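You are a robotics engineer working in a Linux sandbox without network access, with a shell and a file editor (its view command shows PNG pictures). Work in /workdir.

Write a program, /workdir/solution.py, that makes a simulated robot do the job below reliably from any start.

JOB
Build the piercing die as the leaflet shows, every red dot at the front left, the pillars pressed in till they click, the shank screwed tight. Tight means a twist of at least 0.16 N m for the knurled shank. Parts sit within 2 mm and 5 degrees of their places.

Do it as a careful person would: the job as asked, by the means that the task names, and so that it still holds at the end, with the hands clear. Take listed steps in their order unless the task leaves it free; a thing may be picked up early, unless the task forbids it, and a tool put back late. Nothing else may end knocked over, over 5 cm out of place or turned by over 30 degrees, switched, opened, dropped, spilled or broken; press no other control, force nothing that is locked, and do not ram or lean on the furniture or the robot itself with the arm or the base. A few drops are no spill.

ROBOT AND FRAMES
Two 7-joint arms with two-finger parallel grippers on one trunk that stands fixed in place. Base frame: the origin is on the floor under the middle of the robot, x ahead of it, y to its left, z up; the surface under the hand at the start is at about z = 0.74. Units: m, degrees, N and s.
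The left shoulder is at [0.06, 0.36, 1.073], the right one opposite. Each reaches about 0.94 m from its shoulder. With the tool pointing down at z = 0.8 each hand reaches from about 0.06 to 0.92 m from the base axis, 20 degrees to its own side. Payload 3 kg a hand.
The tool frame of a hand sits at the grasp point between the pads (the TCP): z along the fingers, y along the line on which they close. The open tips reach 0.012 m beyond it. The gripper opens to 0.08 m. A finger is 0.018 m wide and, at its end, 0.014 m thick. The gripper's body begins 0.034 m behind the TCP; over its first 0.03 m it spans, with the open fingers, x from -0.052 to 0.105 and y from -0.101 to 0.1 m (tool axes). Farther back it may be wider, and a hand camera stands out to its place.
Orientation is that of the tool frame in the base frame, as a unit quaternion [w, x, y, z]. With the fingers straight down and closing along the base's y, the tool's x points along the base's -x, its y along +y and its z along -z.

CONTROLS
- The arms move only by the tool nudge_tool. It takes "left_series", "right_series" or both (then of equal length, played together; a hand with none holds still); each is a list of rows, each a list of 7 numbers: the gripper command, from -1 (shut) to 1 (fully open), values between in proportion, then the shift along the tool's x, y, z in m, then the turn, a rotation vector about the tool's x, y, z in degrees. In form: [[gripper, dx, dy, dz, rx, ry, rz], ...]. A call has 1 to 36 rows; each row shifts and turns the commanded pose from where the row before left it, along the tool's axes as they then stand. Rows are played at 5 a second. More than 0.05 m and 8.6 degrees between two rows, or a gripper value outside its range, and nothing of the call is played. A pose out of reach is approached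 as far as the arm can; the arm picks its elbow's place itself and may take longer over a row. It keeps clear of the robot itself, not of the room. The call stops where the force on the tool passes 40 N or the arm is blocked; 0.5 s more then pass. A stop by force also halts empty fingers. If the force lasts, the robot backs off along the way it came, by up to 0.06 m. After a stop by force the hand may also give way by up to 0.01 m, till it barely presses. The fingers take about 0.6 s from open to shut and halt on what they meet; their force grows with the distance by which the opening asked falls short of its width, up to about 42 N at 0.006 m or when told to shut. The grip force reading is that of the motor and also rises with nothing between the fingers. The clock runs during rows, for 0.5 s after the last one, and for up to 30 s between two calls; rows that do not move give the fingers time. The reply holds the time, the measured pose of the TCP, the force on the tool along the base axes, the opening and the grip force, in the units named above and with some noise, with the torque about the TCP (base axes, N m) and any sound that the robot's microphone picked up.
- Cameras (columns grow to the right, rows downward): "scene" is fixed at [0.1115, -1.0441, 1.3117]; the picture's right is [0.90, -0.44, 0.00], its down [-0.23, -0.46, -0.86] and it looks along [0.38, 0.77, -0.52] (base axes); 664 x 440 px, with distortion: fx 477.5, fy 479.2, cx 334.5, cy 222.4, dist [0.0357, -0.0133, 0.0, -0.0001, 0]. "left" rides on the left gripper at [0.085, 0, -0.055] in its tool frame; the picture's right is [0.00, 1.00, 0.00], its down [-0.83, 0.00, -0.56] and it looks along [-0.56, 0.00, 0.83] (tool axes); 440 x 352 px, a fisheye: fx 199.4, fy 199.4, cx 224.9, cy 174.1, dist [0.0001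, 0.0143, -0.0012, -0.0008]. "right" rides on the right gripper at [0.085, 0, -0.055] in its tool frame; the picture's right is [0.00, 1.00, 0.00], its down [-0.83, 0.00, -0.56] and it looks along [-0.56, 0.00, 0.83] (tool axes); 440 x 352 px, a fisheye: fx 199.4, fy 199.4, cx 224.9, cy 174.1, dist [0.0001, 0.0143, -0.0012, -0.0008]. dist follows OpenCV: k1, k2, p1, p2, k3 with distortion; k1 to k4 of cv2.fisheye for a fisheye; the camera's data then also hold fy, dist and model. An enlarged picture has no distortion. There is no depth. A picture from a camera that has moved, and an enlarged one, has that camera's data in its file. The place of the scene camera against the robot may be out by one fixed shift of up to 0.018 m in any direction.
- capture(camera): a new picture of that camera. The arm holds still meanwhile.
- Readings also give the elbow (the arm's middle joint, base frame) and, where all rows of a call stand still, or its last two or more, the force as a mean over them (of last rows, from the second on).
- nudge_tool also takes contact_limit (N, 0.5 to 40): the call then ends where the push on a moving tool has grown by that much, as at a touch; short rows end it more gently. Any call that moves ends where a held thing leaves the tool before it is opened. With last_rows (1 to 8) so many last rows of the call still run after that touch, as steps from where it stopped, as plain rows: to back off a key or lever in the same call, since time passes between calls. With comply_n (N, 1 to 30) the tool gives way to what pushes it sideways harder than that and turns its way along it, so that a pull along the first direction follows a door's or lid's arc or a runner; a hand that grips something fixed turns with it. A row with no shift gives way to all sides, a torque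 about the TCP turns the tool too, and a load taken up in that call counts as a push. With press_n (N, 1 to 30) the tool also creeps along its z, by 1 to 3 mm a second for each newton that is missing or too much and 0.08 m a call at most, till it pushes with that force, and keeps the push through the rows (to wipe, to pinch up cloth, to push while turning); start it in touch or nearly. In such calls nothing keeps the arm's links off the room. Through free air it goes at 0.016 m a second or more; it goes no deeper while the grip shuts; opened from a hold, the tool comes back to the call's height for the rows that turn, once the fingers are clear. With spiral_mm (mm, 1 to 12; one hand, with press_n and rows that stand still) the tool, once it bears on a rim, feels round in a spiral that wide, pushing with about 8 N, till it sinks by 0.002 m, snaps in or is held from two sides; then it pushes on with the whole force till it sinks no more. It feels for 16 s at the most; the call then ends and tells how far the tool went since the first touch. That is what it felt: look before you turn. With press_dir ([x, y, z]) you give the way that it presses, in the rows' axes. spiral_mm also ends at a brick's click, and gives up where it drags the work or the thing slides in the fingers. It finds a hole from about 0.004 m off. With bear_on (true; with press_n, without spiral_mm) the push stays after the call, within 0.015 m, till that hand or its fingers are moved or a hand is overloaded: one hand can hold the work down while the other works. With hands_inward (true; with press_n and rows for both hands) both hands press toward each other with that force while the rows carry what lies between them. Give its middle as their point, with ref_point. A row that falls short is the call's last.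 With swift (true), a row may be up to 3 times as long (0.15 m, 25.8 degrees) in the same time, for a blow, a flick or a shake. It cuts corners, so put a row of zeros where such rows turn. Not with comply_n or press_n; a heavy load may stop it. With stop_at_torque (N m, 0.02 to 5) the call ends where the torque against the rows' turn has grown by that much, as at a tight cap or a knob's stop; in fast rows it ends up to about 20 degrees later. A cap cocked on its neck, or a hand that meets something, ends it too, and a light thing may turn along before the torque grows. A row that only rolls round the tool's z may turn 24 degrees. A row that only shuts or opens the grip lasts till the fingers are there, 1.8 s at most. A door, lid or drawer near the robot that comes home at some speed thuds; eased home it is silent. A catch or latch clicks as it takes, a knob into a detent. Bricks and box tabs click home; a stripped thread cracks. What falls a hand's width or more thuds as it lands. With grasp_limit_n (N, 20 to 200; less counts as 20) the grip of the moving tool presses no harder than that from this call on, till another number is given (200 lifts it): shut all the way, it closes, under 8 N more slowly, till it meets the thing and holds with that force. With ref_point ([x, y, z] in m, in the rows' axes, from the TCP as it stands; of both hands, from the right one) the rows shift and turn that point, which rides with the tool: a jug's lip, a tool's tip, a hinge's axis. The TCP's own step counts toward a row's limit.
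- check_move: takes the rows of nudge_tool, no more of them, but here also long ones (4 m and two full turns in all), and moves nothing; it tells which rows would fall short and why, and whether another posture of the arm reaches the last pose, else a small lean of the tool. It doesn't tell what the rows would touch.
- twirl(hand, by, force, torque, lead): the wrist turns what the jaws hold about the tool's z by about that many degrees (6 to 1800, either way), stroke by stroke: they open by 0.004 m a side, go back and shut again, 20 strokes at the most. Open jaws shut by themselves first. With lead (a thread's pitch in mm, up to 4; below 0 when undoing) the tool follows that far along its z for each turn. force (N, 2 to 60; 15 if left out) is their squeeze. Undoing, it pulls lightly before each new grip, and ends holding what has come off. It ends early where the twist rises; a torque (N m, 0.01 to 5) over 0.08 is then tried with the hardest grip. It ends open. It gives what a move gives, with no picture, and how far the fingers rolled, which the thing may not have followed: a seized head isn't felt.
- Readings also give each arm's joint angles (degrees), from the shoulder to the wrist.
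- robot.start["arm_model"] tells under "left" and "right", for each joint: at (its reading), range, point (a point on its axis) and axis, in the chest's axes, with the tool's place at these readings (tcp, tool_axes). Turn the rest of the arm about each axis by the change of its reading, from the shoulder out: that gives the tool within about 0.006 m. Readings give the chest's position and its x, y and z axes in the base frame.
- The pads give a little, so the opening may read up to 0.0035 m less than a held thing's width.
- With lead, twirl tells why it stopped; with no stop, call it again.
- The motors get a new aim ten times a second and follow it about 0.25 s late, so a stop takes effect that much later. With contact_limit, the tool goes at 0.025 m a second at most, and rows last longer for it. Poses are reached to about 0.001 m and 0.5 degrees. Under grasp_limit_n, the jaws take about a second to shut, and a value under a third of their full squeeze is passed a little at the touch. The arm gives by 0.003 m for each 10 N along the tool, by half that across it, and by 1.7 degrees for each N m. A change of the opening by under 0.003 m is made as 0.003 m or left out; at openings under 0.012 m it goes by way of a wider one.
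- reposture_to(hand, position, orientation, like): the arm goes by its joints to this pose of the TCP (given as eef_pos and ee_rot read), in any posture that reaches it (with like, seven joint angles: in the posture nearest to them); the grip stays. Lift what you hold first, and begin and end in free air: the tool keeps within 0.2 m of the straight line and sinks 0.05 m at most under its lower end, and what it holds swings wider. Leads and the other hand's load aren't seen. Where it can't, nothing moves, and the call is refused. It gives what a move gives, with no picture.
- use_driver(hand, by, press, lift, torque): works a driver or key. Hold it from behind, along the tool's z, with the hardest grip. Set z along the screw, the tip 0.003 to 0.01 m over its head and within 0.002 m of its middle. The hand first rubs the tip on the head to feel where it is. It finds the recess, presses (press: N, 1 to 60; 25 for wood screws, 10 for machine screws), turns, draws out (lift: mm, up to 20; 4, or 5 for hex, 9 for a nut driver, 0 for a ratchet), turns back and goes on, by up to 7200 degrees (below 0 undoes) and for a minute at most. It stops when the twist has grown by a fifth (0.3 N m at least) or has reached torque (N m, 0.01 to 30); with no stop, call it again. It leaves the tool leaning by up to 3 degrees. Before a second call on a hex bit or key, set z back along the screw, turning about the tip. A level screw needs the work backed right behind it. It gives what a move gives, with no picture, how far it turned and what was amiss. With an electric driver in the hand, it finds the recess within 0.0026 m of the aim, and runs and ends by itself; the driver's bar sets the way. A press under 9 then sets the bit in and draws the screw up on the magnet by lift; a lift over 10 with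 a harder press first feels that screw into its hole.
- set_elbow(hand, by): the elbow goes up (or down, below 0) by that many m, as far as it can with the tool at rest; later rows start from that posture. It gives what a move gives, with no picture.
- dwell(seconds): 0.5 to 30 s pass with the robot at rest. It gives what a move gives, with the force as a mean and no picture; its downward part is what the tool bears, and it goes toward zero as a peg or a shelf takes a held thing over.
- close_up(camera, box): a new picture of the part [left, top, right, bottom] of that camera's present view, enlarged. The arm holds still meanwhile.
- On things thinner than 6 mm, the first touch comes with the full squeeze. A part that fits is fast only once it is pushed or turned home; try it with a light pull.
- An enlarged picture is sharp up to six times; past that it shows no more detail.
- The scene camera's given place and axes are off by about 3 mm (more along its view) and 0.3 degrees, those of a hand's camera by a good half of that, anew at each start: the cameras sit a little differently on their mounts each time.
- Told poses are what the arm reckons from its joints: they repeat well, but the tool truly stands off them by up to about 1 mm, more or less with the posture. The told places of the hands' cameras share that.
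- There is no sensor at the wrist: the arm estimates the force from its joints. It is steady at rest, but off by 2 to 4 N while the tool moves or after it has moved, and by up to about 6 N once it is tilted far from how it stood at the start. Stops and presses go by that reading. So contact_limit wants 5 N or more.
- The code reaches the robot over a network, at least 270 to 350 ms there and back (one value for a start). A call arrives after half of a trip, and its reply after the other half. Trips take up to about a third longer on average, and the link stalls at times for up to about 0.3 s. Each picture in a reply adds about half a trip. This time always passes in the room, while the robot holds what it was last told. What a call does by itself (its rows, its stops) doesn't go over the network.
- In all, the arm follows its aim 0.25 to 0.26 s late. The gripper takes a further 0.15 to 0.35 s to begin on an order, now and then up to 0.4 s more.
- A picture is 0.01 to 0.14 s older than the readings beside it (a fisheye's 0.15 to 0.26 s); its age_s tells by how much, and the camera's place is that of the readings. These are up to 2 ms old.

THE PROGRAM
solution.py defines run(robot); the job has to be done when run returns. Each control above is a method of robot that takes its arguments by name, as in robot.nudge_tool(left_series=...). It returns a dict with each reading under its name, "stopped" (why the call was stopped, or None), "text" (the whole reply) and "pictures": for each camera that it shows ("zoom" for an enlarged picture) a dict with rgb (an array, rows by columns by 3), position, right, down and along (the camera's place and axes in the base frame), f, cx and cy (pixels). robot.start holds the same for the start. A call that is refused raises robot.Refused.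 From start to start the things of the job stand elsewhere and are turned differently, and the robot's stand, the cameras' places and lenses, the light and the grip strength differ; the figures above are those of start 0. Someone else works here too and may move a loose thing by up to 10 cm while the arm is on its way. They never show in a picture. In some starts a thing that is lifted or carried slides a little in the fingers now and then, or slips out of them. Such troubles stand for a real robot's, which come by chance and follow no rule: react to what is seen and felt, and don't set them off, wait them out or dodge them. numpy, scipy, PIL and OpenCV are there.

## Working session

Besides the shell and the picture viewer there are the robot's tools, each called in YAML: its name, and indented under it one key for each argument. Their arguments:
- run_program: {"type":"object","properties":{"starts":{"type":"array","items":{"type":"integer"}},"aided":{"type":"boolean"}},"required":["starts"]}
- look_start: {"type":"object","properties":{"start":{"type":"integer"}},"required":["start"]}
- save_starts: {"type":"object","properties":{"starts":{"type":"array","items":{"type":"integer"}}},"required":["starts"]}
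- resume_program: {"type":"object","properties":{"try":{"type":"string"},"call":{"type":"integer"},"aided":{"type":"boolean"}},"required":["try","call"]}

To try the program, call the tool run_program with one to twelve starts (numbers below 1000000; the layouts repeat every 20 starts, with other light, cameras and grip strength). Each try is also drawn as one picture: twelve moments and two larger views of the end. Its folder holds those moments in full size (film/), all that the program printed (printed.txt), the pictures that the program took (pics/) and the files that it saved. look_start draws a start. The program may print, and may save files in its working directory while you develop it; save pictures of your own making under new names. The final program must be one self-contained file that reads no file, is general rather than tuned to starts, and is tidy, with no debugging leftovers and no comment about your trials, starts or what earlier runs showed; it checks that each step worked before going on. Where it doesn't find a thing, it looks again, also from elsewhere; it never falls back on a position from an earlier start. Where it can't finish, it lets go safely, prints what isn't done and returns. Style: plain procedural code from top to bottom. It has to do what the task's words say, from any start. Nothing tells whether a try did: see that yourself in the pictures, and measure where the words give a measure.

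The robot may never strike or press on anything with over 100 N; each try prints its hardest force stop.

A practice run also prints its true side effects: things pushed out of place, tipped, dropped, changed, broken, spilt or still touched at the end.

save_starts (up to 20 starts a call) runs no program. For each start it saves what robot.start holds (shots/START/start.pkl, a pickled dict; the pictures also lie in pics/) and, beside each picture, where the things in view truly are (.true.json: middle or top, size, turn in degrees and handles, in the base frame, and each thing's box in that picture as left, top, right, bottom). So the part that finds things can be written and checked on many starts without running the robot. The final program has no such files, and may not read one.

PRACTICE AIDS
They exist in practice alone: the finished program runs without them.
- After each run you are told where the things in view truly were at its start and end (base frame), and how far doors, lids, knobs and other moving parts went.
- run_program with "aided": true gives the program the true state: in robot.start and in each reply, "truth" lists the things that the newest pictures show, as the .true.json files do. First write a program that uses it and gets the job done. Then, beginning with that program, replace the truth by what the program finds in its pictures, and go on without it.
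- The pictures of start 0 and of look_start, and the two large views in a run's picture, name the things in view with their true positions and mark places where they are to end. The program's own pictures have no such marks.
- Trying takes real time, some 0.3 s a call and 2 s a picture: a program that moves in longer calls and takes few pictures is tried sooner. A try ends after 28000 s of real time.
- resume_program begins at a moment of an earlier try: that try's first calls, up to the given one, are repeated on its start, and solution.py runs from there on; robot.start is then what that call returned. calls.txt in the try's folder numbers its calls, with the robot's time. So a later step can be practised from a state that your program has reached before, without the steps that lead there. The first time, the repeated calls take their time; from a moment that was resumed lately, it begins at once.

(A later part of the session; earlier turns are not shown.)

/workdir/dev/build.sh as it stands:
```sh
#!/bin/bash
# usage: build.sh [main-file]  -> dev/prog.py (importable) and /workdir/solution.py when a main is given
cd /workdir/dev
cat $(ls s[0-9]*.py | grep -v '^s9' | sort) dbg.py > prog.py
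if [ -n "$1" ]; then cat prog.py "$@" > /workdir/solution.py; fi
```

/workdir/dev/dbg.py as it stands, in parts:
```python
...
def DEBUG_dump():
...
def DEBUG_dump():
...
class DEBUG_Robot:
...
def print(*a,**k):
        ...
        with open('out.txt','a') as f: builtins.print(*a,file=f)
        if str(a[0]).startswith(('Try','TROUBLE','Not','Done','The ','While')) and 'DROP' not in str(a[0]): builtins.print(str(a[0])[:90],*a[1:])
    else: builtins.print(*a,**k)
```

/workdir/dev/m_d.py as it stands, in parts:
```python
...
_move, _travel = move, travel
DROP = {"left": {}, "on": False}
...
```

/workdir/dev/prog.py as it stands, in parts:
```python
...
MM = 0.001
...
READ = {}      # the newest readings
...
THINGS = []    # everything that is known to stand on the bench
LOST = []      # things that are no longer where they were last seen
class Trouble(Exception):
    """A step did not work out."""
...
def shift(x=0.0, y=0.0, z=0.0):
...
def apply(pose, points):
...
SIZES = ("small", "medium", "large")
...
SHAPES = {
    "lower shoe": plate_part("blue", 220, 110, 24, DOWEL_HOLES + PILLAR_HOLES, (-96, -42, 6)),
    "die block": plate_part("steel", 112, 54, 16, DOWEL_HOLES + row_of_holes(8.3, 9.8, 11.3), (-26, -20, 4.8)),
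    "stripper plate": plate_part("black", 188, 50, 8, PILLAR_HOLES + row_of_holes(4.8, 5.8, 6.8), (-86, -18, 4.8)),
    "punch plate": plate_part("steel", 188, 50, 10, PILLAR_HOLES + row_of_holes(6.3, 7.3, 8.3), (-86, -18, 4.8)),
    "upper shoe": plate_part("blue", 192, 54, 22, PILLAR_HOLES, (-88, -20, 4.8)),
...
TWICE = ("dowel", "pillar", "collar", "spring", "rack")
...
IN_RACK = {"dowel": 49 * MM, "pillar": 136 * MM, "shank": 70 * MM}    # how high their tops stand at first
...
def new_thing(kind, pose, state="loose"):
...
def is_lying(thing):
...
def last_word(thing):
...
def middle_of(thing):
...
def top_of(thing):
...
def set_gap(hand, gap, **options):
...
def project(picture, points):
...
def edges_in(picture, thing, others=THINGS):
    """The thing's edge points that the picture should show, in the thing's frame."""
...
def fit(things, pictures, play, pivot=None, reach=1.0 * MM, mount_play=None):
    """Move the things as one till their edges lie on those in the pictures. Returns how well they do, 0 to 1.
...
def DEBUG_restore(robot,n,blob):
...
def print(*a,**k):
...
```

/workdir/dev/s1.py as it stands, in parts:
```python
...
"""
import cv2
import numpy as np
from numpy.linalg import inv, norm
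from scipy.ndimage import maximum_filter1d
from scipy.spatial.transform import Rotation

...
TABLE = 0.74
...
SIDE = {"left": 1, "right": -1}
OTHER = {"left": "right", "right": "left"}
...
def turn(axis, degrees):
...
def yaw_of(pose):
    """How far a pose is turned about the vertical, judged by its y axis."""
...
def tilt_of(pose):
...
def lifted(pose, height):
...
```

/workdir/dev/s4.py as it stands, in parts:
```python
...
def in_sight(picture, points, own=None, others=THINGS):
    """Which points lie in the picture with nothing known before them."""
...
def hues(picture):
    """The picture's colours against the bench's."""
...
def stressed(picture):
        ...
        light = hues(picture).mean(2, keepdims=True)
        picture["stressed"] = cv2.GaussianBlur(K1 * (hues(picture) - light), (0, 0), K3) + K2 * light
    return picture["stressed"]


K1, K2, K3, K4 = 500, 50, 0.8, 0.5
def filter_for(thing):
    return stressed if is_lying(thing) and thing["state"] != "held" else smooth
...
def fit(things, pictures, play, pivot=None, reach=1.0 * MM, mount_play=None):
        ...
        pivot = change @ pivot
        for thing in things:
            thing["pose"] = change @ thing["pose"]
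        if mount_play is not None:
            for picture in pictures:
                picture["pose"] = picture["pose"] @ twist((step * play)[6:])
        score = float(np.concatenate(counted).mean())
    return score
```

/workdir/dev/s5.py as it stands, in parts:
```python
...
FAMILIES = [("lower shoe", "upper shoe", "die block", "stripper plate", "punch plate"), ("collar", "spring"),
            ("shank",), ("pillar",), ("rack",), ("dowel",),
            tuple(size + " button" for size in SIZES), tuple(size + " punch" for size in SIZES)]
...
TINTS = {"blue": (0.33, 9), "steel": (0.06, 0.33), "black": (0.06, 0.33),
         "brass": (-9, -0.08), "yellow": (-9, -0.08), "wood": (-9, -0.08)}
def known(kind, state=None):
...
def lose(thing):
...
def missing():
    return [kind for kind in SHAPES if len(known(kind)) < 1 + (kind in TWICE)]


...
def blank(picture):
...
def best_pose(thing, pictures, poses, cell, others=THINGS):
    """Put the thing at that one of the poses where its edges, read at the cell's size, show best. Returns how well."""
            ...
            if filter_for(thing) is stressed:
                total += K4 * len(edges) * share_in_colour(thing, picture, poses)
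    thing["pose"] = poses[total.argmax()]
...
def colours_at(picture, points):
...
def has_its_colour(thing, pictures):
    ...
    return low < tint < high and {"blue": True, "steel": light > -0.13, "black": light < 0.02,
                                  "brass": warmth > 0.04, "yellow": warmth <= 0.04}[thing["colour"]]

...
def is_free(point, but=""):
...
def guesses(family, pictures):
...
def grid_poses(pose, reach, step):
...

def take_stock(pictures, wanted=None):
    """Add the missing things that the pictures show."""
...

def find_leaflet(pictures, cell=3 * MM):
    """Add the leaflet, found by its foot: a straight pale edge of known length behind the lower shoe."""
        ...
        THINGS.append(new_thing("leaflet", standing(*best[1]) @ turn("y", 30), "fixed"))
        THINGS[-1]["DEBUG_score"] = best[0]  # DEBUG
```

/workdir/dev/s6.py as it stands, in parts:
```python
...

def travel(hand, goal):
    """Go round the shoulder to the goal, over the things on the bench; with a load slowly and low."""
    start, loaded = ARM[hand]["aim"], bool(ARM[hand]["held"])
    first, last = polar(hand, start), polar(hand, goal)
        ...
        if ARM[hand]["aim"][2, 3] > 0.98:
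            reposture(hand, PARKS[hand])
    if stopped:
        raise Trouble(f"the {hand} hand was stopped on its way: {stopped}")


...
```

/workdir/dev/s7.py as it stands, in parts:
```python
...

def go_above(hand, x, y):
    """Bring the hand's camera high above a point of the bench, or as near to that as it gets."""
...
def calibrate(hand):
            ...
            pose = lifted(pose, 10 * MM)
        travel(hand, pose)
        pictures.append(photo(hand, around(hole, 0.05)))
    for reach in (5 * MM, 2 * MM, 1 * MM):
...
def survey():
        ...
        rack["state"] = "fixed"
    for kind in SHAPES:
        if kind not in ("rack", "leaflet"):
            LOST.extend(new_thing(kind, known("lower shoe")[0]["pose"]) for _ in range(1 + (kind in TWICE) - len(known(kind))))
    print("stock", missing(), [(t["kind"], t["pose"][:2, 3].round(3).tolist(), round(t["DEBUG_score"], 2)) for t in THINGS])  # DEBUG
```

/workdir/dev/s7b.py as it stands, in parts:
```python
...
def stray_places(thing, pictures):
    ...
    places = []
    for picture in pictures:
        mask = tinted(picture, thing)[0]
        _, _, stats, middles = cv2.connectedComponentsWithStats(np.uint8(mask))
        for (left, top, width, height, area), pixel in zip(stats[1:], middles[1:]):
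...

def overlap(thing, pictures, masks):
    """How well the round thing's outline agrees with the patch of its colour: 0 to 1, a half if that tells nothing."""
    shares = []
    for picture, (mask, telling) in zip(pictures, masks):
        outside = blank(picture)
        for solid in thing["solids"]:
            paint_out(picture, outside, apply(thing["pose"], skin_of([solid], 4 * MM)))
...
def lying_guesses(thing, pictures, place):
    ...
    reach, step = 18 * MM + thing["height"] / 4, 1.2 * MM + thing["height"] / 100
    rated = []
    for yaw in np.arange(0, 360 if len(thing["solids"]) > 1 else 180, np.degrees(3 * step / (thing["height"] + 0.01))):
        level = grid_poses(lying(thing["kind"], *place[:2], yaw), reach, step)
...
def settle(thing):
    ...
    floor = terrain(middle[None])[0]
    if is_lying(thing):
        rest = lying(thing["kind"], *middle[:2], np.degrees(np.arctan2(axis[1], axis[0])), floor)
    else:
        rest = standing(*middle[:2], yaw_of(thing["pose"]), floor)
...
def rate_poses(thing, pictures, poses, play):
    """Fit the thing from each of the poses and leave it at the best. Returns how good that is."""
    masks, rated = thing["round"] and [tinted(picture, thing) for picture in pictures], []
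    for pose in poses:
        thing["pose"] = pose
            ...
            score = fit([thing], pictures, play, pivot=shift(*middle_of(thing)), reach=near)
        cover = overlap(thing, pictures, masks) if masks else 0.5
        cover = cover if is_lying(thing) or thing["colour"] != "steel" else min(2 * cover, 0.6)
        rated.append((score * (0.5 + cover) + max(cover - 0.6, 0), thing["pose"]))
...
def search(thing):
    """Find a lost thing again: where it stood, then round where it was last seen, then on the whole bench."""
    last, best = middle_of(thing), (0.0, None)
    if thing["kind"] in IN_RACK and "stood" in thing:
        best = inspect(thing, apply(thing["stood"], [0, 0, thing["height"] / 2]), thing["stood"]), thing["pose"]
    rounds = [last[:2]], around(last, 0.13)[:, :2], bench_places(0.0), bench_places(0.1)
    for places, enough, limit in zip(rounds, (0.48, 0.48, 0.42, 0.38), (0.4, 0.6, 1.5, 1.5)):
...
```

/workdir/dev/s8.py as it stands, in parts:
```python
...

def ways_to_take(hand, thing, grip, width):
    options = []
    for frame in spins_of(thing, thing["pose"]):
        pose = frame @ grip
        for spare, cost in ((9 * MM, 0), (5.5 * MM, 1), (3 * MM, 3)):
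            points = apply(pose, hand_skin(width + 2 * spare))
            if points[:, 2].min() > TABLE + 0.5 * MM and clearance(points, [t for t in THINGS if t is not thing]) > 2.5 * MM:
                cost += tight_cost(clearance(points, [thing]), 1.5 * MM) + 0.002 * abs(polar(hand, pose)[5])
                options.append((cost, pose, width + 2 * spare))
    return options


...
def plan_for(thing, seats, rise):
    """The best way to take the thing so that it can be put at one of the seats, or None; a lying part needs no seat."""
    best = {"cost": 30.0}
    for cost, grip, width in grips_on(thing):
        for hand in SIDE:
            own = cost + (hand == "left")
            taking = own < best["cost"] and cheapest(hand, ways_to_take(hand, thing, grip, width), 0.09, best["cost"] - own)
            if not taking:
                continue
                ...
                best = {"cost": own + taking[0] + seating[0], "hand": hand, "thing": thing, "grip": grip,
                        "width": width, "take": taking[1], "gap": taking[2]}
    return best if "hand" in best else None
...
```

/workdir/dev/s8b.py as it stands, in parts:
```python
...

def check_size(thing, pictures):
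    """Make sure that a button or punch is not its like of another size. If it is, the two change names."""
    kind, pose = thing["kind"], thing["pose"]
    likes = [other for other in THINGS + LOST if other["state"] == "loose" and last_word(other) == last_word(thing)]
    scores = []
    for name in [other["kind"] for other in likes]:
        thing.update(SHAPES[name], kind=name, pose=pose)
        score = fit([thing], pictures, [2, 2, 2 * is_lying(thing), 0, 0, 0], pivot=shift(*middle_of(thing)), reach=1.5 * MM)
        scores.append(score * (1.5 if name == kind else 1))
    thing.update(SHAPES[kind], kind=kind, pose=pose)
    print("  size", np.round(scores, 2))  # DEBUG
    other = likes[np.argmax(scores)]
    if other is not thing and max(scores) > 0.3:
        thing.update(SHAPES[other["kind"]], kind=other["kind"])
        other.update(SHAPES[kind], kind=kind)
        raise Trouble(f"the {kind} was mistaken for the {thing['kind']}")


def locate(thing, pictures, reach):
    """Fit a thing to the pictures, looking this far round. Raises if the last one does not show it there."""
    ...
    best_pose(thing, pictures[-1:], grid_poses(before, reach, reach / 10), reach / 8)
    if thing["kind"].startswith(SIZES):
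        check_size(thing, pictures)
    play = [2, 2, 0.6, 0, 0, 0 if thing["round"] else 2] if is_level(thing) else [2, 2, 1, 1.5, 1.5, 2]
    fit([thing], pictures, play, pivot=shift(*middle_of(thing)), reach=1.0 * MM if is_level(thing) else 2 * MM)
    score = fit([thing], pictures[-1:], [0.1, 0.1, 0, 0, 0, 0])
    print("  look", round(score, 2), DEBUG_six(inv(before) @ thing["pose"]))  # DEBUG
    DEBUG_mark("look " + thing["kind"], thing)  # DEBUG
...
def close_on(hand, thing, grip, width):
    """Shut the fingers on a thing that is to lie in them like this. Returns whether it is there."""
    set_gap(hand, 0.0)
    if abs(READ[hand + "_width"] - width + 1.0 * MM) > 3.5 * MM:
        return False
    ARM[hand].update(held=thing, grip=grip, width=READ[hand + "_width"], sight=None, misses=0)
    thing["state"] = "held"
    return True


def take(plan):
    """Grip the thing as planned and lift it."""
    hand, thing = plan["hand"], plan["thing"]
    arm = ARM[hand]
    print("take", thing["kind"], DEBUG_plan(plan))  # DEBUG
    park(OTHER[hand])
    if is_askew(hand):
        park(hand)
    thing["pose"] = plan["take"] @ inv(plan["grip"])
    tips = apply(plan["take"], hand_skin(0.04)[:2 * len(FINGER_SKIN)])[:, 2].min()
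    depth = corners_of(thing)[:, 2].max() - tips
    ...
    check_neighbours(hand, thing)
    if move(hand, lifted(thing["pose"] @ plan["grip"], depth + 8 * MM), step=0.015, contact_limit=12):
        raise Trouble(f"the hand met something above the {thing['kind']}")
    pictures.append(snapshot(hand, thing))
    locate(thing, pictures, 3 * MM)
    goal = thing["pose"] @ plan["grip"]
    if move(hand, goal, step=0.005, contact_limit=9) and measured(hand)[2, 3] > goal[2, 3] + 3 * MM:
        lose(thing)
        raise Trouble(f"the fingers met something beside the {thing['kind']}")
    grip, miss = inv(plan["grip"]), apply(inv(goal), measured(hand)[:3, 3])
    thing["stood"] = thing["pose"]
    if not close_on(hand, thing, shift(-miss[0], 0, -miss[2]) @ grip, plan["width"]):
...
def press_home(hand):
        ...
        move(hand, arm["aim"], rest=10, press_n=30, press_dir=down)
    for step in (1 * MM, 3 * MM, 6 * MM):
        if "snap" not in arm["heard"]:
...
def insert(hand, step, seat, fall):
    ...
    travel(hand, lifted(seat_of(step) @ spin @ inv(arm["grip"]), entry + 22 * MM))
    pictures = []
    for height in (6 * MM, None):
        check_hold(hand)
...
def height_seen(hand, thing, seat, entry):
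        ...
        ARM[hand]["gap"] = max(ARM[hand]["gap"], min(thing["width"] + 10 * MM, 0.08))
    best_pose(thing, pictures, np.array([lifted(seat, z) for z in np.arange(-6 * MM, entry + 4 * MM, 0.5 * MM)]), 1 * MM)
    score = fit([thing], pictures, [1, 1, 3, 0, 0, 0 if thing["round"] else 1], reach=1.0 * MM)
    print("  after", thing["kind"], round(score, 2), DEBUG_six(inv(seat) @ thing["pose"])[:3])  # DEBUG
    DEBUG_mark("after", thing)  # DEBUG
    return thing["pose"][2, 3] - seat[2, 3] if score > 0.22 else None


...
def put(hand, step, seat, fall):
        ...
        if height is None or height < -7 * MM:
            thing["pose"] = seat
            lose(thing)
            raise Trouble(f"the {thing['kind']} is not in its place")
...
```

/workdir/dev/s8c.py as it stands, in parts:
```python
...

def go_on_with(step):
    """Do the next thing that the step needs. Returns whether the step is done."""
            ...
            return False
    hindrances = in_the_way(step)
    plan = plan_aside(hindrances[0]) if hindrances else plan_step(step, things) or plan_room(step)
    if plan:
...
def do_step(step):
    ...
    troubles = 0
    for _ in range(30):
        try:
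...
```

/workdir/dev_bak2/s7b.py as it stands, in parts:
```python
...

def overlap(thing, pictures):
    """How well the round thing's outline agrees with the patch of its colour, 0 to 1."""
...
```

View /tmp/a.png

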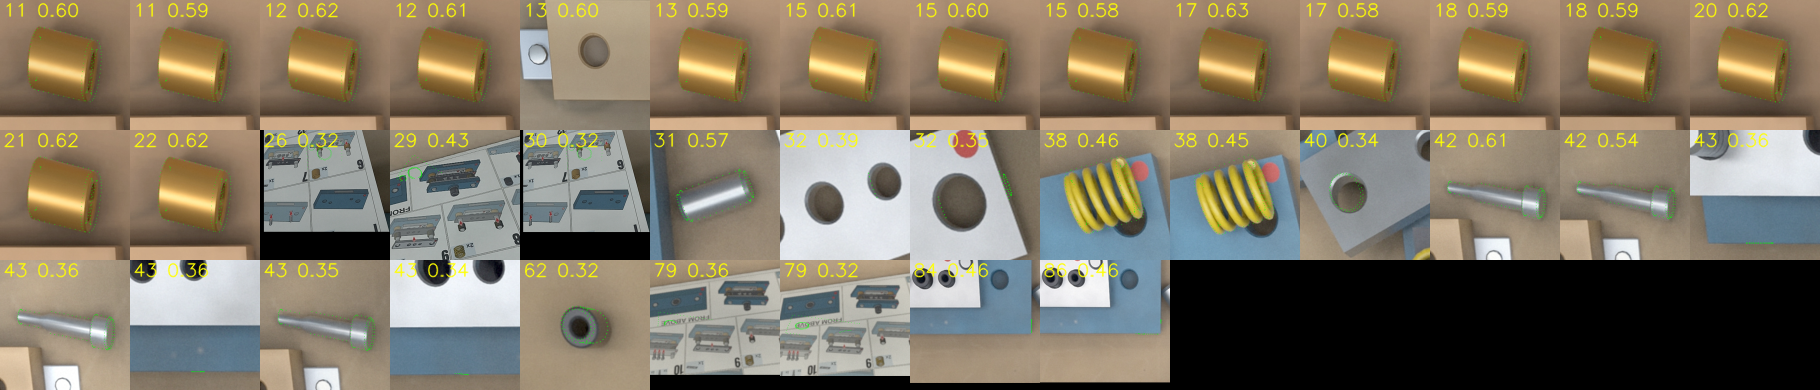

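```bash
cd /workdir/runs; for r in 02[1246]_*; do awk -v r=$r '/^take/{k=$2; if($3!="left"&&$3!="right")k=$2"_"$3; g=$0; f=1} /^  hold/&&f{f=0; ly=(g~/grip \[ *-?[0-9.]* +-?0\. +(28|13|14)\. *\]/)?"":""; print k, $NF, r}' $r/out.txt; done | grep "button\|punch \|_punch\|collar\|spring\|dowel" | awk '{a[$1]=a[$1]" "($2*1000)} END{for(k in a)print k, a[k]}' | sort | cut -c1-420
```

```text
collar  28.9 30 29.9 29.6 30 29.1 29.1 29.6 29.4 29.1 30.1 29 29 29.5 29.7 30 29.3 30 28.9 30.1 29.4 29.7 29.1 29.1 29.6 29.6 28.7
dowel  11.1 11.1 10.9 10.9 11 11 11 11 10.6 11.1 11.1 10.2 10.5 11 11 10.6 10.8 10.3 10.8 10.6 10.9 10.9 10.9 10.9 11 11 11 10.5 10.7 11 10.3 11 10.9 10.9 10.5 10.5 10.9 11 11 10.8 10.8 27 10.4 10.9 10.5 10.9
large_button  19.2 20 19.2 18.6 25.6 18.6 19.4 18.9 18.6 19.5 18.6 19.8 18.6 19 19.1 19.2 18.9 19 19 19.4 19.2 18.9 19.9 19.3 19.4 25.6 18.6 19.7 18.4
large_punch  18.9 19 18.9 19.3 19 18.8
medium_button  16.2 16.4 16.1 15.9 15.7 15.8 16.2 16.3 16.3 16 16.5 16 16.8 16.1 16 16.1 16 16.7
medium_punch  17.3 17.4 16.7 10.6 17.4 16.7 11 10.6 16.7 10.6 10.6
small_button  13.2 13.3 13.1 13.1 13.2 25.5 25.8 12.5 13.3 15.8 15.8 13.4 25.9 12.8 14 13.3 12.9 13.3 12.9 14 13 12.8 12.5 13.9
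small_punch  14.9 15.1 14.6 15 15.2 10.6 14.6 8.6 8.6
spring  29.7 29.2 29.6 29.6 29.5 29.5 29.5 29.4 29 29.6 29.6 28.5 28.9 28.3 29.6 29.1 31.5 31.2 27.7
```

```bash
cd /workdir/dev; cat > sub.py <<'E'
def sub(f,a,b,n=1):
    s=open(f).read(); assert s.count(a)>=1,(f,a); open(f,'w').write(s.replace(a,b) if n==0 else s.replace(a,b,n))
E
python3 - <<'E'
from sub import sub
sub('s7b.py','''def overlap(thing, pictures, masks):''','''def overlap(thing, pictures):''')
sub('s7b.py','''    for picture, (mask, telling) in zip(pictures, masks):
        outside = blank(picture)
''','''    for picture in pictures:
        outside, (mask, telling) = blank(picture), tinted(picture, thing)
''')
sub('s7b.py','''    masks, rated = thing["round"] and [tinted(picture, thing) for picture in pictures], []
''','''    rated = []
''')
sub('s7b.py','''        cover = overlap(thing, pictures, masks) if masks else 0.5
''','''        shown = np.mean([len(edges_in(picture, thing)) for picture in pictures]) / len(thing["edges"])
        score, cover = score * min(shown / 0.4, 1), overlap(thing, pictures) if thing["round"] else 0.5
''')
sub('s8b.py','''def check_size(thing, pictures):
    """Make sure that a button or punch is not its like of another size. If it is, the two change names."""
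    kind, pose = thing["kind"], thing["pose"]
    likes = [other for other in THINGS + LOST if other["state"] == "loose" and last_word(other) == last_word(thing)]
    scores = []
    for name in [other["kind"] for other in likes]:
        thing.update(SHAPES[name], kind=name, pose=pose)
        score = fit([thing], pictures, [2, 2, 2 * is_lying(thing), 0, 0, 0], pivot=shift(*middle_of(thing)), reach=1.5 * MM)
        scores.append(score * (1.5 if name == kind else 1))
    thing.update(SHAPES[kind], kind=kind, pose=pose)
    print("  size", np.round(scores, 2))  # DEBUG
    other = likes[np.argmax(scores)]
    if other is not thing and max(scores) > 0.3:
        thing.update(SHAPES[other["kind"]], kind=other["kind"])
        other.update(SHAPES[kind], kind=kind)
        raise Trouble(f"the {kind} was mistaken for the {thing['kind']}")
''','''def rename(thing, kind):
    """Let the thing change names with a doubtful one of this kind. Returns whether it did."""
    others = [other for other in LOST + THINGS
              if other["kind"] == kind != thing["kind"] and other["state"] == "loose" and not other.get("sure")]
    if others:
        print(f"What was taken for the {thing['kind']} is the {kind}.")
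        others[0].update(SHAPES[thing["kind"]], kind=thing["kind"], sought=False)
        thing.update(SHAPES[kind], kind=kind)
    return bool(others)


def size_seen(thing, pictures):
    """Which of the buttons or punches a standing one looks like."""
    rated = [(0.3, thing["kind"])]
    for kind in [size + " " + last_word(thing) for size in SIZES]:
        score = fit([new_thing(kind, thing["pose"])], pictures, [2, 2, 0, 0, 0, 0], reach=1.5 * MM)
        rated.append((score * (1.5 if kind == thing["kind"] else 1), kind))
    print("  size", [round(score, 2) for score, _ in rated[1:]])  # DEBUG
    return max(rated)[1]


def ripple(thing, picture):
    """How much the brightness swings along a round part's side, as it does over a spring's coils."""
    eye = apply(inv(thing["pose"]), picture["pose"][:3, 3])
    angles = np.arctan2(eye[1], eye[0]) + np.radians([-30, -15, 0, 15, 30])
    points = np.array([(14 * np.cos(angle), 14 * np.sin(angle), z) for angle in angles for z in range(4, 27)]) * MM
    light = colours_at(picture, apply(thing["pose"], points))[:, 1].reshape(len(angles), -1)
    return float(np.median(np.abs(2 * light[:, 3:-3] - light[:, 6:] - light[:, :-6])))
''')
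sub('s8b.py','''    if thing["kind"].startswith(SIZES):
        check_size(thing, pictures)
''','''    if thing["kind"].startswith(SIZES) and not (is_lying(thing) or thing.get("sure")):
        if rename(thing, size_seen(thing, pictures)):
            raise Trouble("the parts were mixed up")
''')
sub('s8b.py','''    print("  look", round(score, 2),''','''    if is_lying(thing):
        score = max(score, overlap(thing, pictures[-1:]) - 0.3)
    print("  look", round(score, 2),''')
sub('s8b.py','''    locate(thing, pictures, 3 * MM)
''','''    locate(thing, pictures, 3 * MM)
    if thing["kind"] in ("collar", "spring") and not thing.get("sure"):
        print("  ripple", round(ripple(thing, pictures[-1]), 3))  # DEBUG
        thing["sure"] = True
        if rename(thing, "spring" if ripple(thing, pictures[-1]) > 0.065 else "collar"):
            raise Trouble("the parts were mixed up")
''')
sub('s8b.py','''    set_gap(hand, 0.0)
    if abs(READ[hand + "_width"] - width + 1.0 * MM) > 3.5 * MM:
        return False
''','''    set_gap(hand, 0.0)
    excess = READ[hand + "_width"] + 1.0 * MM - width
    if thing["kind"].startswith(SIZES) and width < thing["height"]:
        step = {"button": 3 * MM, "punch": 2 * MM}[last_word(thing)]
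        size = SIZES.index(thing["kind"].split()[0]) + round(excess / step)
        if 0 <= size < len(SIZES) and rename(thing, SIZES[size] + " " + last_word(thing)):
            excess = 0.0
        thing["sure"] = abs(excess) < step / 2
    if abs(excess) > 3.5 * MM:
        return False
''')
sub('s5.py','"brass": warmth > 0.04, "yellow": warmth <= 0.04','"brass": warmth > 0.05, "yellow": warmth <= 0.05')
E
./build.sh; cat > tlk.py <<'E'
# replay looks at lying parts, and ripple of collars/springs
from tl import *
import glob,io,contextlib
ims=[]; rip={'collar':[],'spring':[]}
for run in sorted(r.split('/')[-1] for r in glob.glob('/workdir/runs/02[46]_*')):
    S=pickle.load(open(f'/workdir/runs/{run}/states.pkl','rb')); DEBUG_restore(None,0,S[0][-1])
    L=pickle.load(open(f'/workdir/runs/{run}/log.pkl','rb'))
    for p in L:
        tag=str(p.get('tag'))
        if not tag.startswith('look'): continue
        THINGS[:]=[new_thing(k,P,s) for k,s,P in p['things']]
        c=[t for t in THINGS if t['kind']==tag[5:] and t['state']=='loose']
        if not c: continue
        t=min(c,key=lambda t:norm(project(p,middle_of(t))-220))
        if not (is_lying(t) or t['kind'] in rip): continue
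        p['rgb']=np.ascontiguousarray(cv2.imdecode(p['jpg'],1)[...,::-1]); d=norm(p['pose'][:3,3]-middle_of(t))
        if t['kind'] in rip and d<.15: rip[t['kind']].append((round(ripple(t,p),3),run[-3:]+'L'*is_lying(t)))
        if is_lying(t):
            P=t['pose']; row=[]
            for off in (0,1):
                t['pose']=shift(*(off*(t['width']+.012)*P[:3,1]))@P
                reach=8*MM if d>.15 else 3*MM
                best_pose(t,[p],grid_poses(t['pose'],reach,reach/10),reach/8)
                fit([t],[p],[2,2,1,1.5,1.5,2],pivot=shift(*middle_of(t)),reach=2*MM)
                row+=[fit([t],[p],[.1,.1,0,0,0,0]),overlap(t,[p])]
                if not off: im=cv2.resize(draw(p,[t],2),(150,150),interpolation=cv2.INTER_AREA); im=cv2.resize(draw(p,[t],1),(180,180),interpolation=cv2.INTER_AREA)
            ims.append((min(max(row[0],row[1]-.3),.7-max(row[2],row[3]-.3)),lab(im,"%.2f %.2f|%.2f %.2f"%tuple(row))))
        for k in [k for k in p if k in TINTS or isinstance(k,tuple) or k in('smooth','stressed','rgb')]: del p[k]
for k,v in rip.items(): print(k,sorted(v)[:8],sorted(v)[-8:],[x for x in v if 'L' in x[1]])
print(len(ims),np.round(sorted(s for s,_ in ims),2)[:30])
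tile([i for _,i in sorted(ims,key=lambda e:e[0])][:30],10)
E
grep -n "def lab" -A4 show.py; python3 tlk.py
```

```text
8:def lab(im,t):
9-    im=np.ascontiguousarray(im).copy(); cv2.putText(im,t,(3,16),0,0.6,(255,255,0),1,cv2.LINE_AA); return im
10-if __name__=='__main__':
11-    L=pickle.load(open(sys.argv[1],'rb')); idx=eval(sys.argv[2]) if len(sys.argv)>2 else range(len(L))
12-    tile([lab(L[i]['rgb'],f"{i} {L[i]['tag']}") for i in idx if i<len(L)],int(sys.argv[3]),sc=float(sys.argv[4]))
collar [(0.009, '133L'), (0.012, '200'), (0.013, '122'), (0.013, '133'), (0.013, '215L'), (0.013, '215L'), (0.014, '122'), (0.014, '210L')] [(0.019, '212'), (0.019, '215'), (0.02, '212'), (0.023, '210'), (0.023, '215'), (0.023, '215'), (0.025, '212'), (0.357, '200')] [(0.009, '133L'), (0.014, '210L'), (0.013, '215L'), (0.013, '215L')]
spring [(0.011, '200'), (0.027, '215L'), (0.199, '210'), (0.283, '122'), (0.335, '210'), (0.357, '215'), (0.362, '215L'), (0.392, '215')] [(0.357, '215'), (0.362, '215L'), (0.392, '215'), (0.413, '210L'), (0.448, '122'), (0.463, '210'), (0.482, '215L'), (0.492, '215L')] [(0.413, '210L'), (0.492, '215L'), (0.027, '215L'), (0.482, '215L'), (0.362, '215L')]
128 [0.26 0.29 0.3  0.3  0.31 0.31 0.31 0.32 0.4  0.4  0.41 0.41 0.41 0.41 0.42 0.42 0.43 0.43 0.43 0.44 0.44 0.45 0.45 0.45 0.45 0.45 0.45 0.45 0.45 0.45]
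```

View /tmp/a.png

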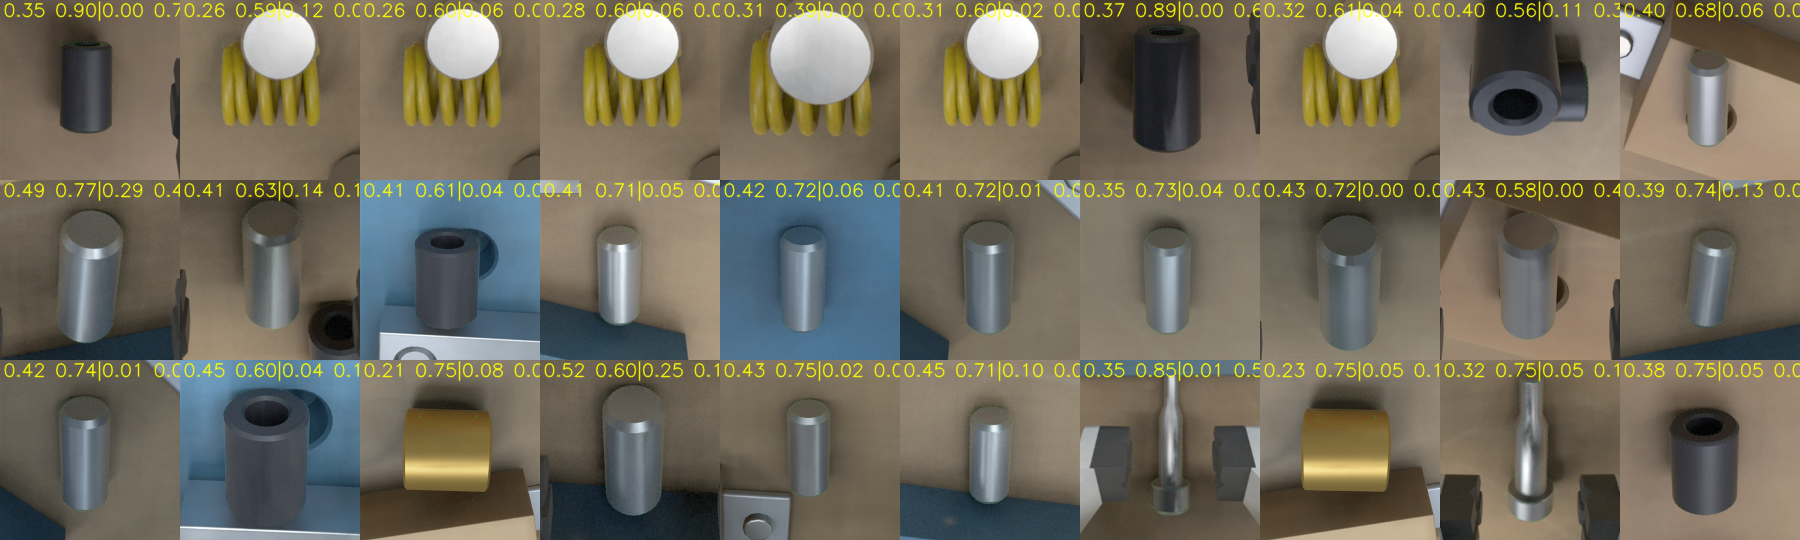

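```bash
cd /workdir/dev; python3 - <<'E'
from sub import sub
sub('s4.py','''cv2.GaussianBlur(K1 * (hues(picture) - light), (0, 0), K3) + K2 * light''','''cv2.GaussianBlur(500 * (hues(picture) - light), (0, 0), 0.8) + 50 * light''')
sub('s4.py','K1, K2, K3, K4 = 500, 50, 0.8, 0.5\n','')
sub('s5.py','K4 * len','0.5 * len')
sub('s8b.py','''        score = max(score, overlap(thing, pictures[-1:]) - 0.3)
''','''        score *= 0.5 + overlap(thing, pictures[-1:])
''')
s=open('s8b.py').read(); a=s.index('def ripple('); b=s.index('def locate(')
open('s8b.py','w').write(s[:a]+'''def ring_seen(thing, picture):
    """Whether a collar or spring looks like the one or the other: the brightness swings over a spring's coils."""
    eye = apply(inv(thing["pose"]), picture["pose"][:3, 3])
    angles = np.arctan2(eye[1], eye[0]) + np.radians([-30, -15, 0, 15, 30])
    points = np.array([(14.5 * np.cos(angle), 14.5 * np.sin(angle), z) for angle in angles for z in range(4, 27)])
    points = apply(thing["pose"], points * MM)
    light = np.where(in_sight(picture, points, thing), colours_at(picture, points)[:, 1], np.nan).reshape(len(angles), -1)
    swings = np.abs(2 * light[:, 3:-3] - light[:, 6:] - light[:, :-6])
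    swings = swings[np.isfinite(swings)]
    print("  ripple", len(swings), len(swings) and round(np.median(swings), 3))  # DEBUG
    if len(swings) < 30:
        return thing["kind"]
    thing["sure"] = True
    return "spring" if np.median(swings) > 0.075 else "collar"


'''+s[b:])
sub('s8b.py','''    if thing["kind"] in ("collar", "spring") and not thing.get("sure"):
        print("  ripple", round(ripple(thing, pictures[-1]), 3))  # DEBUG
        thing["sure"] = True
        if rename(thing, "spring" if ripple(thing, pictures[-1]) > 0.065 else "collar"):
            raise Trouble("the parts were mixed up")
''','''    if thing["kind"] in ("collar", "spring") and rename(thing, ring_seen(thing, pictures[-1])):
        raise Trouble("the parts were mixed up")
''')
# survey assignment
s=open('s5.py').read(); a=s.index('def take_stock('); b=s.index('def find_leaflet(')
open('s5.py','w').write(s[:a]+'''def has_room(thing):
    if thing["kind"] == "rack":
        return is_free(apply(thing["pose"], [0, 18 * MM, 20 * MM]))
    return is_free(apply(thing["pose"], [0, 0, 0.85 * thing["height"]]))


def take_stock(pictures, wanted=None):
    """Add the missing things that the pictures show, sharing out the names so that they fit best on the whole."""
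    for family in FAMILIES:
        if not set(family) & set(missing()) & set(wanted or SHAPES):
            continue
        found = []
        for things in guesses(family, pictures):
            things = [thing for thing in things if thing["kind"] == "rack" or has_its_colour(thing, pictures)]
            for thing in things:
                thing["score"] = fit([thing], pictures, [3, 3, 0, 0, 0, 1.5], reach=3 * MM)
            found += [sorted(things, key=lambda thing: -thing["score"])] * bool(things)
        found.sort(key=lambda things: -things[0]["score"])
        found = [things for i, things in enumerate(found)
                 if all(norm(top_of(things[0]) - top_of(better[0])) > 8 * MM for better in found[:i])]
        while True:
            names = [kind for kind in missing() if kind in family]
            table = [[next((thing for thing in things if thing["kind"] == name and thing["score"] > 0.25), None)
                      for name in names] for things in found if has_room(things[0])]
            scores = np.array([[thing["score"] if thing else 0 for thing in row] for row in table])
            if not scores.any():
                break
            row, column = max(zip(*linear_sum_assignment(-scores)), key=lambda pair: scores[pair])
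            found = [things for things in found if not any(thing is table[row][column] for thing in things)]
            THINGS.append(table[row][column])


'''+s[b:])
sub('s5.py','''    return [kind for kind in SHAPES if len(known(kind)) < 1 + (kind in TWICE)]''','''    """The kinds of the things that are not found yet, once for each thing."""
    return [kind for kind in SHAPES for _ in range(1 + (kind in TWICE) - len(known(kind)))]''')
sub('s5.py','THINGS[-1]["DEBUG_score"]','THINGS[-1]["score"]')
sub('s1.py','from scipy.spatial','from scipy.optimize import linear_sum_assignment\nfrom scipy.spatial')
sub('s7.py','''    for kind in SHAPES:
        if kind not in ("rack", "leaflet"):
            LOST.extend(new_thing(kind, known("lower shoe")[0]["pose"]) for _ in range(1 + (kind in TWICE) - len(known(kind))))
''','''    LOST.extend(new_thing(kind, known("lower shoe")[0]["pose"]) for kind in missing() if kind not in ("rack", "leaflet"))
''')
sub('s7.py','t["DEBUG_score"]','t["score"]')
# travel
sub('s6.py','def travel(hand, goal):','def travel(hand, goal, again=True):')
sub('s6.py','''            reposture(hand, PARKS[hand])
    if stopped:''','''            reposture(hand, PARKS[hand])
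            if again:
                return travel(hand, goal, False)
    if stopped:''')
sub('s7.py','''def go_above(hand, x, y):''','''def go_and_look(hand, pose):
    """Travel to a pose for a picture, which can also be taken from elsewhere if the hand does not get there."""
    try:
        park(OTHER[hand])
        if is_askew(hand):
            park(hand)
        travel(hand, pose)
    except Trouble as trouble:
        print(f"Looking from elsewhere, as {trouble}.")


def go_above(hand, x, y):''')
sub('s7.py','''    park(OTHER[hand])
    for step in''','''    for step in''')
sub('s7.py','''            travel(hand, goal)
            return''','''            go_and_look(hand, goal)
            return''')
sub('s7.py','''    park(OTHER[hand])
    pictures = []
    for pose in poses:''','''    pictures = []
    for pose in poses:''')
sub('s7.py','''        travel(hand, pose)
        pictures.append''','''        go_and_look(hand, pose)
        pictures.append''')
# height_seen
sub('s8b.py','''    best_pose(thing, pictures, np.array([lifted(seat, z) for z in np.arange(-6 * MM, entry + 4 * MM, 0.5 * MM)]), 1 * MM)
    score = fit([thing], pictures, [1, 1, 3, 0, 0, 0 if thing["round"] else 1], reach=1.0 * MM)
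''','''    best_pose(thing, pictures, np.array([lifted(seat, z) for z in np.arange(-6 * MM, entry + 4 * MM, 0.5 * MM)]), 1 * MM)
    rated = []
    for thing["pose"] in (thing["pose"], seat):
        rated.append((fit([thing], pictures, [1, 1, 3, 0, 0, 0 if thing["round"] else 1]), thing["pose"]))
    score, thing["pose"] = max(rated, key=lambda entry: entry[0])
''')
sub('s8b.py','''            thing["pose"] = seat
            lose(thing)''','''            thing.update(pose=seat, seat=seat)
            lose(thing)''')
sub('s7b.py','''    if thing["kind"] in IN_RACK and "stood" in thing:
        best = inspect(thing, apply(thing["stood"], [0, 0, thing["height"] / 2]), thing["stood"]), thing["pose"]
''','''    former = thing.pop("seat", thing.get("stood") if thing["kind"] in IN_RACK else None)
    if former is not None:
        best = inspect(thing, apply(former, [0, 0, thing["height"] / 2]), former), thing["pose"]
''')
sub('s7b.py','"""Find a lost thing again: where it stood, then','"""Find a lost thing again: in its seat or rack, then')
sub('s8c.py','''    hindrances = in_the_way(step)
''','''    for thing in things:
        if is_home(thing, seat_of(step)):
            thing.update(state="fitted", pose=seat_of(step))
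            return True
    hindrances = in_the_way(step)
''')
sub('s8c.py','''def go_on_with(''','''def is_home(thing, seat):
    """Whether a part that only has to rest in its seat does so."""
    off = inv(seat) @ thing["pose"]
    return (thing["kind"] not in ("pillar", "shank") and norm(off[:3, 3]) < 2 * MM and tilt_of(off) < 3
            and (thing["round"] or abs(yaw_of(off)) < 3))


def go_on_with(''')
sub('s8c.py','for _ in range(30):','for _ in range(60):')
# skewed grips
sub('s8.py','''def ways_to_take(hand, thing, grip, width):
    options = []
    for frame in spins_of(thing, thing["pose"]):
        pose = frame @ grip
        for spare, cost in ((9 * MM, 0), (5.5 * MM, 1), (3 * MM, 3)):
            points = apply(pose, hand_skin(width + 2 * spare))
            if points[:, 2].min() > TABLE + 0.5 * MM and clearance(points, [t for t in THINGS if t is not thing]) > 2.5 * MM:
                cost += tight_cost(clearance(points, [thing]), 1.5 * MM) + 0.002 * abs(polar(hand, pose)[5])
                options.append((cost, pose, width + 2 * spare))
    return options
''','''def ways_to_take(hand, thing, grip, width, skew=0):
    """Options of cost, tool pose, gap and the thing's frame. With a skew the closing fingers swing a lying part round."""
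    options = []
    width = (width + 20 * MM * abs(np.sin(np.radians(skew)))) / np.cos(np.radians(skew))
    for frame in spins_of(thing, thing["pose"]):
        pivot = shift(*apply(frame, [0, 0, grip[2, 3]]))
        swung = pivot @ turn("z", skew) @ inv(pivot) @ frame
        if skew and clearance(apply(swung, skin_of(thing["solids"], 8 * MM)), [thing]) < 0:
            continue
        pose = swung @ grip
        for spare, cost in ((9 * MM, 0), (5.5 * MM, 1), (3 * MM, 3)):
            points = apply(pose, hand_skin(width + 2 * spare))
            if points[:, 2].min() > TABLE + 0.5 * MM and clearance(points, [t for t in THINGS if t is not thing]) > 2.5 * MM:
                cost += tight_cost(clearance(points, [thing]), 1.5 * MM) + 0.002 * abs(polar(hand, pose)[5])
                options.append((cost + abs(skew) / 4, pose, width + 2 * spare, frame))
    return options
''')
sub('s8.py','''    best = {"cost": 30.0}
    for cost, grip, width in grips_on(thing):
        for hand in SIDE:
            own = cost + (hand == "left")
            taking = own < best["cost"] and cheapest(hand, ways_to_take(hand, thing, grip, width), 0.09, best["cost"] - own)
            if not taking:''','''    best = {"cost": 36.0}
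    skews = (0, 25, -25, 50, -50) if is_lying(thing) and thing["height"] > 0.04 else (0,)
    for skew, (cost, grip, width) in product(skews, grips_on(thing)):
        for hand in SIDE:
            own = cost + (hand == "left")
            taking = own + abs(skew) / 4 < best["cost"] and (not skew or width < 0.04) and cheapest(
                hand, ways_to_take(hand, thing, grip, width, skew), 0.09, best["cost"] - own)
            if not taking:''')
sub('s8.py','"take": taking[1], "gap": taking[2]}','"take": taking[1], "gap": taking[2], "frame": taking[3]}')
sub('s1.py','import cv2\n','from itertools import product\n\nimport cv2\n')
sub('s8b.py','''    thing["pose"] = plan["take"] @ inv(plan["grip"])
''','''    thing["pose"], approach = plan["frame"], inv(plan["frame"]) @ plan["take"]
''')
sub('s8b.py','lifted(thing["pose"] @ plan["grip"], depth + 8 * MM)','lifted(thing["pose"] @ approach, depth + 8 * MM)')
sub('s8b.py','goal = thing["pose"] @ plan["grip"]','goal = thing["pose"] @ approach')
sub('m_d.py','''def travel(hand, goal):
    DROP["on"] = True
    try: _travel(hand, goal)''','''def travel(hand, goal, *a):
    DROP["on"] = True
    try: _travel(hand, goal, *a)''')
E
./build.sh; cat > tsv.py <<'E'
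# offline survey check on recorded runs
from tv import *
import io,contextlib,time
for run in sys.argv[1:]:
    L=survey_pictures(run); t0=time.time(); take_stock(L); T=true_things(int(run.split('start')[1])%20); bad=[]
    for t in T:
        if t['kind'] in('leaflet','rack','lower shoe') : continue
        d=min([norm((x['pose']-t['pose'])[:2,3]) for x in known(t['kind'])]+[9])
        if d>.004: bad.append((t['kind'],round(d,3)))
    print(run,len(L),missing(),bad,'min',sorted((round(t['score'],2),t['kind']) for t in THINGS if 'score' in t)[:2],round(time.time()-t0),flush=True)
E
(python3 tsv.py 026_start215 024_start131 026_start200 026_start216 024_start129 022_start118 & python3 tsv.py 026_start210 026_start212 026_start214 024_start122 024_start124 024_start127 024_start133; wait)
```

```text
026_start210 33 [] [] min [(0.46, 'small punch'), (0.48, 'pillar')] 20
026_start212 31 [] [] min [(0.46, 'pillar'), (0.47, 'collar')] 18
026_start215 83 [] [] min [(0.39, 'spring'), (0.4, 'spring')] 49
026_start214 31 [] [] min [(0.4, 'spring'), (0.42, 'medium button')] 18
024_start122 31 [] [] min [(0.48, 'medium punch'), (0.48, 'small punch')] 17
024_start131 57 [] [] min [(0.36, 'medium punch'), (0.39, 'large punch')] 31
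024_start124 31 [] [] min [(0.48, 'spring'), (0.5, 'large punch')] 19
024_start127 31 [] [] min [(0.47, 'spring'), (0.48, 'large punch')] 18
026_start200 84 [] [] min [(0.45, 'pillar'), (0.46, 'pillar')] 48
024_start133 32 [] [] min [(0.43, 'pillar'), (0.44, 'medium button')] 18
026_start216 32 [] [] min [(0.47, 'pillar'), (0.47, 'pillar')] 18
024_start129 32 [] [] min [(0.48, 'pillar'), (0.49, 'spring')] 18
022_start118 33 [] [] min [(0.49, 'pillar'), (0.51, 'spring')] 18
```

```bash
cd /workdir/dev; python3 - <<'E'
from sub import sub
sub('s8c.py','''        except Trouble as trouble:
            troubles += 1''','''        except (Trouble, ROBOT.Refused) as trouble:
            troubles += 1''')
E
cat > m_f.py <<'E'


def run(robot):
    robot = DEBUG_Robot(robot)  # DEBUG
    set_up(robot)
    to_do = list(STEPS)
    try:
        survey()
        while to_do:
            do_step(to_do[0])
            to_do.pop(0)
        print("The die is built.")
        print("Done", READ["time"])  # DEBUG
    except (Trouble, robot.Refused) as trouble:
        print(f"Stopping, as {trouble}. Not fitted: {', '.join(step[0] for step in to_do)}.")
    finally:
        DEBUG_dump()  # DEBUG
        leave()
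E
cat > final.sh <<'E'
#!/bin/bash
# stripped final build -> /workdir/solution.py
cd /workdir/dev
python3 - <<'P'
import glob,re
s="\n\n".join(open(f).read().strip("\n")+"\n" for f in sorted(f for f in glob.glob('s[0-9]*.py'))+['m_f.py'])
s="\n".join(l for l in s.split("\n") if not l.endswith("# DEBUG"))
s=re.sub(r"\n{4,}","\n\n\n",s)
assert "DEBUG" not in s
open('/workdir/solution.py','w').write(s)
P
python3 -m pyflakes /workdir/solution.py 2>/dev/null; python3 -c "import ast;ast.parse(open('/workdir/solution.py').read())"; wc /workdir/solution.py
E
chmod +x final.sh; ./final.sh; sed -i "s/'Try','TROUBLE','Not','Done','The ','While'/'Try','TROUBLE','Stop','Done','The l','The r','While','What','Look'/" dbg.py; ./build.sh m_f.py; python3 -c "
import sys; sys.path.insert(0,'/workdir'); import solution"
```

```text
  2205  13560 104649 /workdir/solution.py
```

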